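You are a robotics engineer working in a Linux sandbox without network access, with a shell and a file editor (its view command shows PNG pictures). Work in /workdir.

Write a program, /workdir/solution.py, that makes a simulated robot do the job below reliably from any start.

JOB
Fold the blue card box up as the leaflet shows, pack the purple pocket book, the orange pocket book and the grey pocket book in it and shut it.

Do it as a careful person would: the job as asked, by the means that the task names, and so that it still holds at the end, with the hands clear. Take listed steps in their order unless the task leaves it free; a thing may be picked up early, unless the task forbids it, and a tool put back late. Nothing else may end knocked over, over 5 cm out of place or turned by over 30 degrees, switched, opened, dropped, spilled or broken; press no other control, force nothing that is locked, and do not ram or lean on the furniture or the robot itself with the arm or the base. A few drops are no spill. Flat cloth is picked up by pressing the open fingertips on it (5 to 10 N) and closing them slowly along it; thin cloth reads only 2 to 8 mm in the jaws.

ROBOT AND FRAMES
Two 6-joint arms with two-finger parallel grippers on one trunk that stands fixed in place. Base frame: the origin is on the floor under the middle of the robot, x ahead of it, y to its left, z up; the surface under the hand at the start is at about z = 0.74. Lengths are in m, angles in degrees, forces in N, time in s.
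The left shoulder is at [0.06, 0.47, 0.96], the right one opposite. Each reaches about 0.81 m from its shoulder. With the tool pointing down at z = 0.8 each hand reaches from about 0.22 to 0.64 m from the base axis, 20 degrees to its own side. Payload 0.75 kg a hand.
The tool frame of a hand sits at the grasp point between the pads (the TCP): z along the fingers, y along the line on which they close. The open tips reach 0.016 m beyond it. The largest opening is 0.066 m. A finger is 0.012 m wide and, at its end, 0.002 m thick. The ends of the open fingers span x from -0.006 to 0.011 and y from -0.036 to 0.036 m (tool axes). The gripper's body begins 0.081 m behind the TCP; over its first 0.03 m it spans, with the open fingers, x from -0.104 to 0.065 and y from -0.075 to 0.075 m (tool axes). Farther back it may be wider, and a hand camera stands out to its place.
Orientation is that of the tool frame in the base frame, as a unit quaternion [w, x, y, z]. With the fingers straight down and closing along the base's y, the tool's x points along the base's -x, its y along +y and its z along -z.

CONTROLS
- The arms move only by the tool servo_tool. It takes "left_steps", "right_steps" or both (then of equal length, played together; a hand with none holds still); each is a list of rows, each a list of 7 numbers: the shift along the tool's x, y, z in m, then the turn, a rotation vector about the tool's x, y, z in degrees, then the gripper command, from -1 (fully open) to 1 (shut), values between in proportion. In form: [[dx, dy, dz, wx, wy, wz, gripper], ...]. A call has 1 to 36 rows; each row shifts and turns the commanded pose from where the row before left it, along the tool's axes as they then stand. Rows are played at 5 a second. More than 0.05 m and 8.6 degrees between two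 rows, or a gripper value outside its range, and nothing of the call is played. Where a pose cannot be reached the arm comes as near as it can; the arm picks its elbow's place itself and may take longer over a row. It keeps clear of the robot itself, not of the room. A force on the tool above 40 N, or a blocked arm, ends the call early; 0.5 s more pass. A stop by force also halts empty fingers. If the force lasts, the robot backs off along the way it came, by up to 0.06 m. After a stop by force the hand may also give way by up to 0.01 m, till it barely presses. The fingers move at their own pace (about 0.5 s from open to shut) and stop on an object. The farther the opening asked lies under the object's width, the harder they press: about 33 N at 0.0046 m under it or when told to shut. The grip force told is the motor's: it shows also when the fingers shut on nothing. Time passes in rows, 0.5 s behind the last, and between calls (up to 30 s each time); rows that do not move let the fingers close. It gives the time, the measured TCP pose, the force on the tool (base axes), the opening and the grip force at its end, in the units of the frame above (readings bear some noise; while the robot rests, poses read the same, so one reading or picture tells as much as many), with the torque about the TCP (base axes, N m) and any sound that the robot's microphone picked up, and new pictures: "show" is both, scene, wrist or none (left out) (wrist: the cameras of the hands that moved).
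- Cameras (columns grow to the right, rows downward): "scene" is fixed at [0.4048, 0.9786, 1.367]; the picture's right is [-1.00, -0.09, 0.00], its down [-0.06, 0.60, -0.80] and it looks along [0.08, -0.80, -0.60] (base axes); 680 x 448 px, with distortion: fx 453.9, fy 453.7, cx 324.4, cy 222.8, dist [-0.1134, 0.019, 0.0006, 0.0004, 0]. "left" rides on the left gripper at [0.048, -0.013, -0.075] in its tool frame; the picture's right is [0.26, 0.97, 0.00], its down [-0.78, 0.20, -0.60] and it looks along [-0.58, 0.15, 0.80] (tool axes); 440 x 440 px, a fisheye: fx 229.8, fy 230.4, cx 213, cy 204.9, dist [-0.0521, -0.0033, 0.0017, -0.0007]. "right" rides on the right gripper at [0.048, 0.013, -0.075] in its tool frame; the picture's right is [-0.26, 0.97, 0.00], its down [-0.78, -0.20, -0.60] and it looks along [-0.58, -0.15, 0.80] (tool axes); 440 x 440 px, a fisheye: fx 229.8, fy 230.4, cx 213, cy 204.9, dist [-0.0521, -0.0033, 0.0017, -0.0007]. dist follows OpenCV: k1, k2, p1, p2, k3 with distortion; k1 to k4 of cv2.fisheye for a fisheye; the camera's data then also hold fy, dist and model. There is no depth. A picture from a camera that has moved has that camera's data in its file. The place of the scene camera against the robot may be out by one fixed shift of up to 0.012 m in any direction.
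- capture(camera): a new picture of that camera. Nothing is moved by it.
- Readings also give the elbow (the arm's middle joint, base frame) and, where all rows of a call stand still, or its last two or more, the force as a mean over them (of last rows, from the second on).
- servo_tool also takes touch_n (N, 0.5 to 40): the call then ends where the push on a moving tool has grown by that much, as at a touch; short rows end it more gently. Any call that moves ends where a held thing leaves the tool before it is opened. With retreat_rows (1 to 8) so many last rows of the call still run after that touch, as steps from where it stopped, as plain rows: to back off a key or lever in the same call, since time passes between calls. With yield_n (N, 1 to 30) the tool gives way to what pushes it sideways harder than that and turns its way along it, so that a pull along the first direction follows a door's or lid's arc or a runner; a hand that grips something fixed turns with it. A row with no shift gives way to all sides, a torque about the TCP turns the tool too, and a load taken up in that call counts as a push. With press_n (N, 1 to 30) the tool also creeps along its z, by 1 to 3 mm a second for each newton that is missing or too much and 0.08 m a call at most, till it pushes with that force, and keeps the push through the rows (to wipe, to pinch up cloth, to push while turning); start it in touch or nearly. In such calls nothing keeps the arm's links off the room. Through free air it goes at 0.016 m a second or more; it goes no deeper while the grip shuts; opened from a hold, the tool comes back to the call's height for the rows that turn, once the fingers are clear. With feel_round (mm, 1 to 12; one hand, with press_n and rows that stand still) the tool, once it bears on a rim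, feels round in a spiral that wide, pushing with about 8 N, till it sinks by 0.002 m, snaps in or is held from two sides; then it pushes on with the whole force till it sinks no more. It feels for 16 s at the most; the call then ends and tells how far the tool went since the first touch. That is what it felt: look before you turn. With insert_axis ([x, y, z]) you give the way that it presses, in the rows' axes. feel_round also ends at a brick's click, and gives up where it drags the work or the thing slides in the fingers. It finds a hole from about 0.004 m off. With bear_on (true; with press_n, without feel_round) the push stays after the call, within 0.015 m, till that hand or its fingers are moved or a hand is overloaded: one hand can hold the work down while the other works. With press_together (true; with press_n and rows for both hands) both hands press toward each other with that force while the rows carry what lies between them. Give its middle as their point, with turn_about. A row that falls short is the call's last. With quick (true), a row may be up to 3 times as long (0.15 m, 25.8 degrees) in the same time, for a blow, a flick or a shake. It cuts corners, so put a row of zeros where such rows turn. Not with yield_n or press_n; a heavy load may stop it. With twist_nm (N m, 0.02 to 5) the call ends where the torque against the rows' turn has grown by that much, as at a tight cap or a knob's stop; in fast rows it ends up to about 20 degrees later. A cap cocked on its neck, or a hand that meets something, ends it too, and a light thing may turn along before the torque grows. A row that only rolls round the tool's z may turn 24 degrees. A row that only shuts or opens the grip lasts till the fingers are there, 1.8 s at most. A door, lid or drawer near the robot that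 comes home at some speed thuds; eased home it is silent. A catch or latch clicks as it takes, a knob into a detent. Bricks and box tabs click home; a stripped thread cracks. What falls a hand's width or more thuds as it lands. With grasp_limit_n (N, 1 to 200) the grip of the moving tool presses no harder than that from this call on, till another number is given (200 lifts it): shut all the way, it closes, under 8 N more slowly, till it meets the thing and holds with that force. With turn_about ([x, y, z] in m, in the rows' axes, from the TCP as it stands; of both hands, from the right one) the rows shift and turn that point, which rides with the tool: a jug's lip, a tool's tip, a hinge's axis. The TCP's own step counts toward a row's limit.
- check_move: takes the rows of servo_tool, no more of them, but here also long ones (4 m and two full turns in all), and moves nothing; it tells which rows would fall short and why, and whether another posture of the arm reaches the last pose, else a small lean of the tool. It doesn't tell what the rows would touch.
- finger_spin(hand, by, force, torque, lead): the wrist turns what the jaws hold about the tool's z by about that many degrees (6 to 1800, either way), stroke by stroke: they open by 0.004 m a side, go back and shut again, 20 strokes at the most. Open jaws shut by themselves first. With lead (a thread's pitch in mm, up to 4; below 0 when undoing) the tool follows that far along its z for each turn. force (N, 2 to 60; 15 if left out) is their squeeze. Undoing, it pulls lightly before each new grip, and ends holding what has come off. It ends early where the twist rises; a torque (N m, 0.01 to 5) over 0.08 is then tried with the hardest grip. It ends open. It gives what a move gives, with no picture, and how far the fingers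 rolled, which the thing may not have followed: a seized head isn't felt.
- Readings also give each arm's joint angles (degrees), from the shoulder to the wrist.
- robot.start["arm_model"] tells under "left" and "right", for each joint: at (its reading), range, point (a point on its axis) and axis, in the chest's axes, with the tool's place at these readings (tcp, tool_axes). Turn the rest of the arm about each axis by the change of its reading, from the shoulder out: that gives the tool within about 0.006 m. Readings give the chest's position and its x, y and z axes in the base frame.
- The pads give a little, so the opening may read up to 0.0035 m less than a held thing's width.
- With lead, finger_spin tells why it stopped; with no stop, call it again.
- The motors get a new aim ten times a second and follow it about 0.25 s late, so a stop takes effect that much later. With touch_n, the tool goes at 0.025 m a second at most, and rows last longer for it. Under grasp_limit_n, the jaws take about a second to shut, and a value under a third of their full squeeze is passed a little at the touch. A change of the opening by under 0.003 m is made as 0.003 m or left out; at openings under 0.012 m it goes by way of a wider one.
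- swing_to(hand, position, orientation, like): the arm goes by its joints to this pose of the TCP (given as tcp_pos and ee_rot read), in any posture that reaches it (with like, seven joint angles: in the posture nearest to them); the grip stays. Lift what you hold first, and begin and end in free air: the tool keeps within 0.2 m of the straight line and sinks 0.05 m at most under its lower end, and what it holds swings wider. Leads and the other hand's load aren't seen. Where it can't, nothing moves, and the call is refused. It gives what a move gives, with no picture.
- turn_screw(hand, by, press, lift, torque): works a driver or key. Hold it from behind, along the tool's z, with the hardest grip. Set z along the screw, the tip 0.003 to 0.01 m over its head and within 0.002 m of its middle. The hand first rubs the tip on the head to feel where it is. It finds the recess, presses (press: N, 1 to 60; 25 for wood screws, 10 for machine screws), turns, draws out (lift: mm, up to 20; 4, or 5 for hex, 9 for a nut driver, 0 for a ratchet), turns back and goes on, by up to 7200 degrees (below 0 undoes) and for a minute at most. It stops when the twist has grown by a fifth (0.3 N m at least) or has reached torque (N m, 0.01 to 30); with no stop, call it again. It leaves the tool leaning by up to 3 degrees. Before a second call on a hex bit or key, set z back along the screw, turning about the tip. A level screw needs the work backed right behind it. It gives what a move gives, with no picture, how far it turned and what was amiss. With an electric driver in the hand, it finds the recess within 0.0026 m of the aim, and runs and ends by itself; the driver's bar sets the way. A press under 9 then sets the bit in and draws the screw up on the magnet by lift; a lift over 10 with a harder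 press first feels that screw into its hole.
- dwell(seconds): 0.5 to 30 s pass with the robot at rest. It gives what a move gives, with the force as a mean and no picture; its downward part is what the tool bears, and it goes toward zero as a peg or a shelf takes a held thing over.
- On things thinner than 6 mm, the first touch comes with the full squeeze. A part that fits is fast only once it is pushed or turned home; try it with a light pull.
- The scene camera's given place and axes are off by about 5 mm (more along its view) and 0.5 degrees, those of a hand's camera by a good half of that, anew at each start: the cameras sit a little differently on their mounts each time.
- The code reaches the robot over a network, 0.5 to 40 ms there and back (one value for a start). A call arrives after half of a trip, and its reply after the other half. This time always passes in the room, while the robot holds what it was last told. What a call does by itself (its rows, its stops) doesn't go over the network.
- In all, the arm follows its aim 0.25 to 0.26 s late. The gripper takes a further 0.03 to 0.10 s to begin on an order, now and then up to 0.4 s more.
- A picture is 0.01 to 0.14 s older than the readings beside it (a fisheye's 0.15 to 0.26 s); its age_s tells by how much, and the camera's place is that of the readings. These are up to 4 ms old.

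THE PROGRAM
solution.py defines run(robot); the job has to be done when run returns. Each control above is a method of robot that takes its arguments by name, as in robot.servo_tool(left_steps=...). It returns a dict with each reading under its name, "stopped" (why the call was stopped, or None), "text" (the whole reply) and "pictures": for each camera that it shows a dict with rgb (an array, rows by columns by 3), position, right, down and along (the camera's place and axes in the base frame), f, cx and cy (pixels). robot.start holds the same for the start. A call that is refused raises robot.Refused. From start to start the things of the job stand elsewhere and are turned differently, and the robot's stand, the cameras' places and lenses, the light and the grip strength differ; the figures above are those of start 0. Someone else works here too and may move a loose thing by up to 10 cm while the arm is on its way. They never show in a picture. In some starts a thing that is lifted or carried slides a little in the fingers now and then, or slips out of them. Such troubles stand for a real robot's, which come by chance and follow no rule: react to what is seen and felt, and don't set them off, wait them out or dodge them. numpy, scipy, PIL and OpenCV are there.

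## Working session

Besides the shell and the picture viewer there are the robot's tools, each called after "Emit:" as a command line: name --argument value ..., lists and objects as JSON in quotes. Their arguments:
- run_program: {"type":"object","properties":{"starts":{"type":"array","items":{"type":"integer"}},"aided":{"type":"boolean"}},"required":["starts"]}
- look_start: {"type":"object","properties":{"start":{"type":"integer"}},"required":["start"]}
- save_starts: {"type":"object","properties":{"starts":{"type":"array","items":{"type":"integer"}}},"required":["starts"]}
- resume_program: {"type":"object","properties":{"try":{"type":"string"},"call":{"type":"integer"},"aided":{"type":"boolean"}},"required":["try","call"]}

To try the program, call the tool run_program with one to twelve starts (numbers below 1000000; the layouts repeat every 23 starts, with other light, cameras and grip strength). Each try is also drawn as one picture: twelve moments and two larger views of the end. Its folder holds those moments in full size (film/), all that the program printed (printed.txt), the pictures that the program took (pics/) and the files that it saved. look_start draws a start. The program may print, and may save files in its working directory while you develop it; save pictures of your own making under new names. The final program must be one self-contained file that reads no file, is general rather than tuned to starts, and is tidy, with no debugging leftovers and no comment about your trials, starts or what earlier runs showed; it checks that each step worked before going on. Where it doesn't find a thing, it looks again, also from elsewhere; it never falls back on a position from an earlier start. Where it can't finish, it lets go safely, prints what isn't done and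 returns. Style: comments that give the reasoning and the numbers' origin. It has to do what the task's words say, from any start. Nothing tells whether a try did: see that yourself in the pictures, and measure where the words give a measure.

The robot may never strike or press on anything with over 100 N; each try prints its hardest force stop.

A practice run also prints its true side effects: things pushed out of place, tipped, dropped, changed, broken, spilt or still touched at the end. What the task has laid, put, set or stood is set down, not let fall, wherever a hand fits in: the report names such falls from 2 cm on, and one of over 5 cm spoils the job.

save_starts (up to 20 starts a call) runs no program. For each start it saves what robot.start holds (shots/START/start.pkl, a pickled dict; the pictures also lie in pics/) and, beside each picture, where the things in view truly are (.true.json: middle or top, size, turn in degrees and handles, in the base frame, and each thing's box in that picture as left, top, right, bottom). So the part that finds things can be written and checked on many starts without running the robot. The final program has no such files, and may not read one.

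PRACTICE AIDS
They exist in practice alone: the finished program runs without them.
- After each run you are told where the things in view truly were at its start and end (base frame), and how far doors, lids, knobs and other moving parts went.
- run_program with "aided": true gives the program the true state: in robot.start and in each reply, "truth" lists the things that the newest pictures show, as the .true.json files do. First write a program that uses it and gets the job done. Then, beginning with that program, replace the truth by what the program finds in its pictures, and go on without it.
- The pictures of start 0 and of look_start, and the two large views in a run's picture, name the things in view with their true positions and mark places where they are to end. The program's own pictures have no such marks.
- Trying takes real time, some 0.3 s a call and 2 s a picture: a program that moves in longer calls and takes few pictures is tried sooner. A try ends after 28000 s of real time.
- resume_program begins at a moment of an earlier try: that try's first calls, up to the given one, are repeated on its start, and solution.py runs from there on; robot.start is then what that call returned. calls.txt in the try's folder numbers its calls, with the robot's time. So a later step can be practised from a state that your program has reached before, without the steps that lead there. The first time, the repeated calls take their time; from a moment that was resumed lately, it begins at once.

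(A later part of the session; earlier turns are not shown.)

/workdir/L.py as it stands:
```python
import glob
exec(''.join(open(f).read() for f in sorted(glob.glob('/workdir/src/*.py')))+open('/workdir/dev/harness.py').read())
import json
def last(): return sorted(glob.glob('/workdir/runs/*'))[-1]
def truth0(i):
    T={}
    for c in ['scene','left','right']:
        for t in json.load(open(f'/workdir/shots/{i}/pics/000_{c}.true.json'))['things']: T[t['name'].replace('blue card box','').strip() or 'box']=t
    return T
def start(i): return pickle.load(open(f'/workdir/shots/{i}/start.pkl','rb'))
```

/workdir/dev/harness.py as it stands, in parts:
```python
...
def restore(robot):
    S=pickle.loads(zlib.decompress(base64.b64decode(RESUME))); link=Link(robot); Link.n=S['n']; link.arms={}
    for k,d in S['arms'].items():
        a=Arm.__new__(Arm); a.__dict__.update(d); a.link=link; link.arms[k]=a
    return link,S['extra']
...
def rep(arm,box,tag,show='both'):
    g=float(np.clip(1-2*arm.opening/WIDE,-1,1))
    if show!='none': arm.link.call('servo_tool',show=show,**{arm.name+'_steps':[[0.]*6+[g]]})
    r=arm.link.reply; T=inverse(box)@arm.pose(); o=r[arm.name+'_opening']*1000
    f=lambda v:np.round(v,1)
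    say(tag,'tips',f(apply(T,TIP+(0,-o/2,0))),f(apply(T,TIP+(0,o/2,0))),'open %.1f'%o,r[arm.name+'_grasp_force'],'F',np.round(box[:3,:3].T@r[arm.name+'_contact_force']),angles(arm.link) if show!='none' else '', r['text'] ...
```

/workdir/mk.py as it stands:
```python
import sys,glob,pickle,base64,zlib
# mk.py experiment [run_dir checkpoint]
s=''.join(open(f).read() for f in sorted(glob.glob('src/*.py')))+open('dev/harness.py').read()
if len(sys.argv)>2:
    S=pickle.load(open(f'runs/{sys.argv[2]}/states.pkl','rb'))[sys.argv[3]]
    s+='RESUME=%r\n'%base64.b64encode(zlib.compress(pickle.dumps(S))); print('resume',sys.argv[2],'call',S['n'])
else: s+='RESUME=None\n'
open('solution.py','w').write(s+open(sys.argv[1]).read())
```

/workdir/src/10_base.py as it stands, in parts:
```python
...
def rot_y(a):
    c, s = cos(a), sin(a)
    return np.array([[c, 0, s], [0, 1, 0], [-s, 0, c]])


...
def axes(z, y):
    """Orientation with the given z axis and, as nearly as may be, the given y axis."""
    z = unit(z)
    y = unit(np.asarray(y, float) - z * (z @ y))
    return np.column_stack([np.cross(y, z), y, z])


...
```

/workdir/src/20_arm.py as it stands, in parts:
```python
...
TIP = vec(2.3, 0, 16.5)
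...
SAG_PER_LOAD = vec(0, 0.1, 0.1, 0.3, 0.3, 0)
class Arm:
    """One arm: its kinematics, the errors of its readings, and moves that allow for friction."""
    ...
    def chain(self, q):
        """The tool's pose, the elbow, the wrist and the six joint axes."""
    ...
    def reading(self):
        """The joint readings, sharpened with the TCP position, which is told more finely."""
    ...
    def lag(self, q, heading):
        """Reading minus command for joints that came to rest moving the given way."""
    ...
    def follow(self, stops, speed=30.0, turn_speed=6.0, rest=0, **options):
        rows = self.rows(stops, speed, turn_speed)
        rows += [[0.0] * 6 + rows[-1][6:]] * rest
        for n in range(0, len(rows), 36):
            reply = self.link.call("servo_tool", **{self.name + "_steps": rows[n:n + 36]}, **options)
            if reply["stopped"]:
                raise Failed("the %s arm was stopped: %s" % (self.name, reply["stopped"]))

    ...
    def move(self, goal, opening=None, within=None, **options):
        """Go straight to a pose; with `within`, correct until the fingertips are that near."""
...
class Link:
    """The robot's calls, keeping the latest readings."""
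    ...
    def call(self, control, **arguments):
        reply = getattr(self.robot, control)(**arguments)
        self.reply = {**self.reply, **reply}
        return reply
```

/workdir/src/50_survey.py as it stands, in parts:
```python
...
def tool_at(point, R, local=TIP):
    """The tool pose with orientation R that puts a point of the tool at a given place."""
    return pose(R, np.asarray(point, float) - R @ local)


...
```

Emit:
resume_program --try "007_start4" --call 16 --aided true

```text
start 4: the program ran to its end; ended at 74 s after 37 calls; force stops 0; side effects: book box left side is still touched; picture: runs/010_start4/film.png
truly, at the start (base frame, m): blue card box middle [0.367, 0.157, 0.741], turned -74.0 degrees; purple pocket book middle [0.413, -0.101, 0.748], turned 72.0 degrees; blue card box inside top [0.369, 0.157, 0.743], turned -74.0 degrees; orange pocket book middle [0.335, -0.221, 0.748], turned 152.0 degrees; grey pocket book middle [0.337, -0.456, 0.748], turned 105.0 degrees; blue card box right front ear middle [0.318, 0.006, 0.741], turned to -0.0 degrees (shut 90.0, open 0.0); blue card box right side middle [0.404, 0.031, 0.741], turned to 0.0 degrees (shut 90.0, open 0.0); blue card box front wall middle [0.283, 0.132, 0.741], turned to -0.0 degrees (shut 90.0, open 0.0); blue card box wall top middle [0.256, 0.124, 0.741], turned to -0.0 degrees (shut 90.0, open 0.0); blue card box inner wall middle [0.231, 0.117, 0.741], turned to -0.0 degrees (shut 90.0, open 0.0); blue card box right back ear middle [0.488, 0.056, 0.741], turned to 0.0 degrees (shut 90.0, open 0.0); blue card box back wall middle [0.452, 0.182, 0.741], turned to -0.0 degrees (shut 90.0, open 0.0); blue card box left front ear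 middle [0.244, 0.257, 0.741], turned to -0.0 degrees (shut 90.0, open 0.0); blue card box left side middle [0.33, 0.282, 0.741], turned to 0.0 degrees (shut 90.0, open 0.0); letter i block middle [0.245, -0.217, 0.752], turned -88.0 degrees; blue card box right lid wing middle [0.568, 0.091, 0.741], turned to 0.0 degrees (shut 90.0, open 0.0)
truly, at the end (base frame, m): blue card box middle [0.364, 0.171, 0.742], turned -75.0 degrees; purple pocket book middle [0.413, -0.101, 0.748], turned 72.0 degrees; blue card box inside top [0.365, 0.172, 0.743], turned -75.0 degrees; orange pocket book middle [0.335, -0.221, 0.748], turned 152.0 degrees; grey pocket book middle [0.337, -0.456, 0.748], turned 105.0 degrees; blue card box left side middle [0.33, 0.297, 0.742], turned to -0.0 degrees (shut 90.0, open 0.0); blue card box left back ear middle [0.415, 0.32, 0.742], turned to 0.1 degrees (shut 90.0, open 0.0); blue card box left front ear middle [0.243, 0.274, 0.742], turned to 0.0 degrees (shut 90.0, open 0.0); blue card box back wall middle [0.449, 0.194, 0.742], turned to -0.0 degrees (shut 90.0, open 0.0); blue card box front wall middle [0.278, 0.148, 0.742], turned to 0.0 degrees (shut 90.0, open 0.0); blue card box wall top middle [0.252, 0.141, 0.742], turned to -0.0 degrees (shut 90.0, open 0.0); blue card box left lid wing middle [0.501, 0.332, 0.742], turned to 0.0 degrees (shut 90.0, open 0.0); blue card box inner wall middle [0.226, 0.134, 0.742], turned to -0.0 degrees (shut 90.0, open 0.0); blue card box lid middle [0.529, 0.216, 0.742], turned to 0.0 degrees (shut 90.0, open 0.0); blue card box right side middle [0.398, 0.045, 0.742], turned to 0.0 degrees (shut 90.0, open 0.0); blue card box right back ear middle [0.482, 0.068, 0.742], turned to 0.0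 degrees (shut 90.0, open 0.0)
truly, parts that move: blue card box right front ear turns from 90 (shut) to 0 (open) degrees: -0 at the start, -0 to -0 on the way, -0 at the end; blue card box right side turns from 90 (shut) to 0 (open) degrees: 0 at the start, 0 to 0 on the way, 0 at the end; blue card box front wall turns from 90 (shut) to 0 (open) degrees: -0 at the start, -0 to -0 on the way, 0 at the end; blue card box wall top turns from 90 (shut) to 0 (open) degrees: -0 at the start, -0 to -0 on the way, -0 at the end; blue card box inner wall turns from 90 (shut) to 0 (open) degrees: -0 at the start, -0 to -0 on the way, -0 at the end; blue card box right back ear turns from 90 (shut) to 0 (open) degrees: 0 at the start, 0 to 0 on the way, 0 at the end; blue card box back wall turns from 90 (shut) to 0 (open) degrees: -0 at the start, -0 to -0 on the way, -0 at the end; blue card box left front ear turns from 90 (shut) to 0 (open) degrees: -0 at the start, -0 to -0 on the way, 0 at the end
```

```bash
cd /workdir && cat $(ls -d runs/*|tail -1)/out.txt
```

```text
#23 above tips [-103.3   -1.8    5.3] [-162.1   -1.3    3.5] open 58.9 0.1 F [1. 1. 1.]  | box [0.367, 0.157, 0.741] -74 tilt 0 
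#24 z3 tips [-103.1   -0.2    2.8] [-162.    -0.3    0.8] open 58.9 0.0 F [-0.  0.  4.]  
#25 z0.5 tips [-102.9    0.1    2.7] [-161.3   -0.1    0.7] open 58.5 0.0 F [-4. -1. 14.]  
#27 o54 tips [-100.5    2.     2.6] [-153.7    2.1    0.4] open 53.2 0.1 F [-6. -2.  6.]  | box [0.37, 0.155, 0.741] -74 tilt 0 
#29 o50 tips [-101.     2.3    2.5] [-151.6    2.1    0.6] open 50.7 1.6 F [-6. -1.  6.]  | box [0.37, 0.155, 0.741] -74 tilt 0 
#31 o46 tips [-102.5    2.5    2.5] [-148.4    2.4    0.7] open 46.0 0.6 F [-5. -3.  5.]  | box [0.372, 0.152, 0.741] -74 tilt 0 
#33 phi2 tips [-101.1    2.7    2.8] [-146.7    2.4    4. ] open 45.7 0.1 F [-4. -2.  3.] LS=0.6 | box [0.373, 0.15, 0.741] -74 tilt 0 
#35 phi8 tips [-100.3    2.8    3. ] [-145.5    2.5    9.1] open 45.7 0.2 F [-4. -2.  3.] LS=0.6 | box [0.373, 0.15, 0.742] -74 tilt 0 
#37 phi15 tips [-99.9   3.1   3.1] [-144.2    2.6   14.4] open 45.7 0.2 F [-3. -1.  3.] LS=0.6 | box [0.373, 0.15, 0.742] -74 tilt 0 
#39 phi25 tips [-99.2   3.3   3.7] [-140.6    2.8   22.8] open 45.6 0.0 F [-4. -2.  5.] LS=0.6 | box [0.373, 0.15, 0.742] -74 tilt 0 
#41 phi25 tips [-102.5    2.5    3.5] [-138.1    2.2   20.1] open 39.3 0.0 F [-2. -1.  7.] LS=0.6 | box [0.373, 0.151, 0.742] -74 tilt 0 
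#43 phi20 tips [-102.8    2.6    3.5] [-130.5    2.6   13.7] open 29.5 0.2 F [ 4.  2. -1.] LS=0.5 | box [0.373, 0.151, 0.741] -74 tilt 0 
#45 phi10 tips [-101.4    2.5    2.9] [-122.6    2.5    6.6] open 21.5 0.0 F [ 4.  3. -0.] LS=0.5 | box [0.374, 0.15, 0.741] -73 tilt 0 
#47 phi0 tips [-101.6    2.3    2.8] [-111.8    2.3    2.7] open 10.2 0.7 F [2. 1. 0.]  | box [0.375, 0.149, 0.741] -73 tilt 0 
#49 phi0 tips [-102.8    2.6    2.9] [-102.8    2.6    2.9] open 0.0 24.8 F [-7. -3.  9.]  | box [0.376, 0.147, 0.742] -73 tilt 0 
#51 open tips [-99.5   0.9   3.1] [-163.3    1.1    2.8] open 63.8 0.0 F [ 4.  3. -3.]  | box [0.364, 0.171, 0.742] -75 tilt 0 
#53 later tips [-99.6   0.9   3.1] [-163.4    1.1    2.8] open 63.8 0.0 F [ 5.  2. -3.]  | box [0.364, 0.171, 0.742] -75 tilt 0 
```

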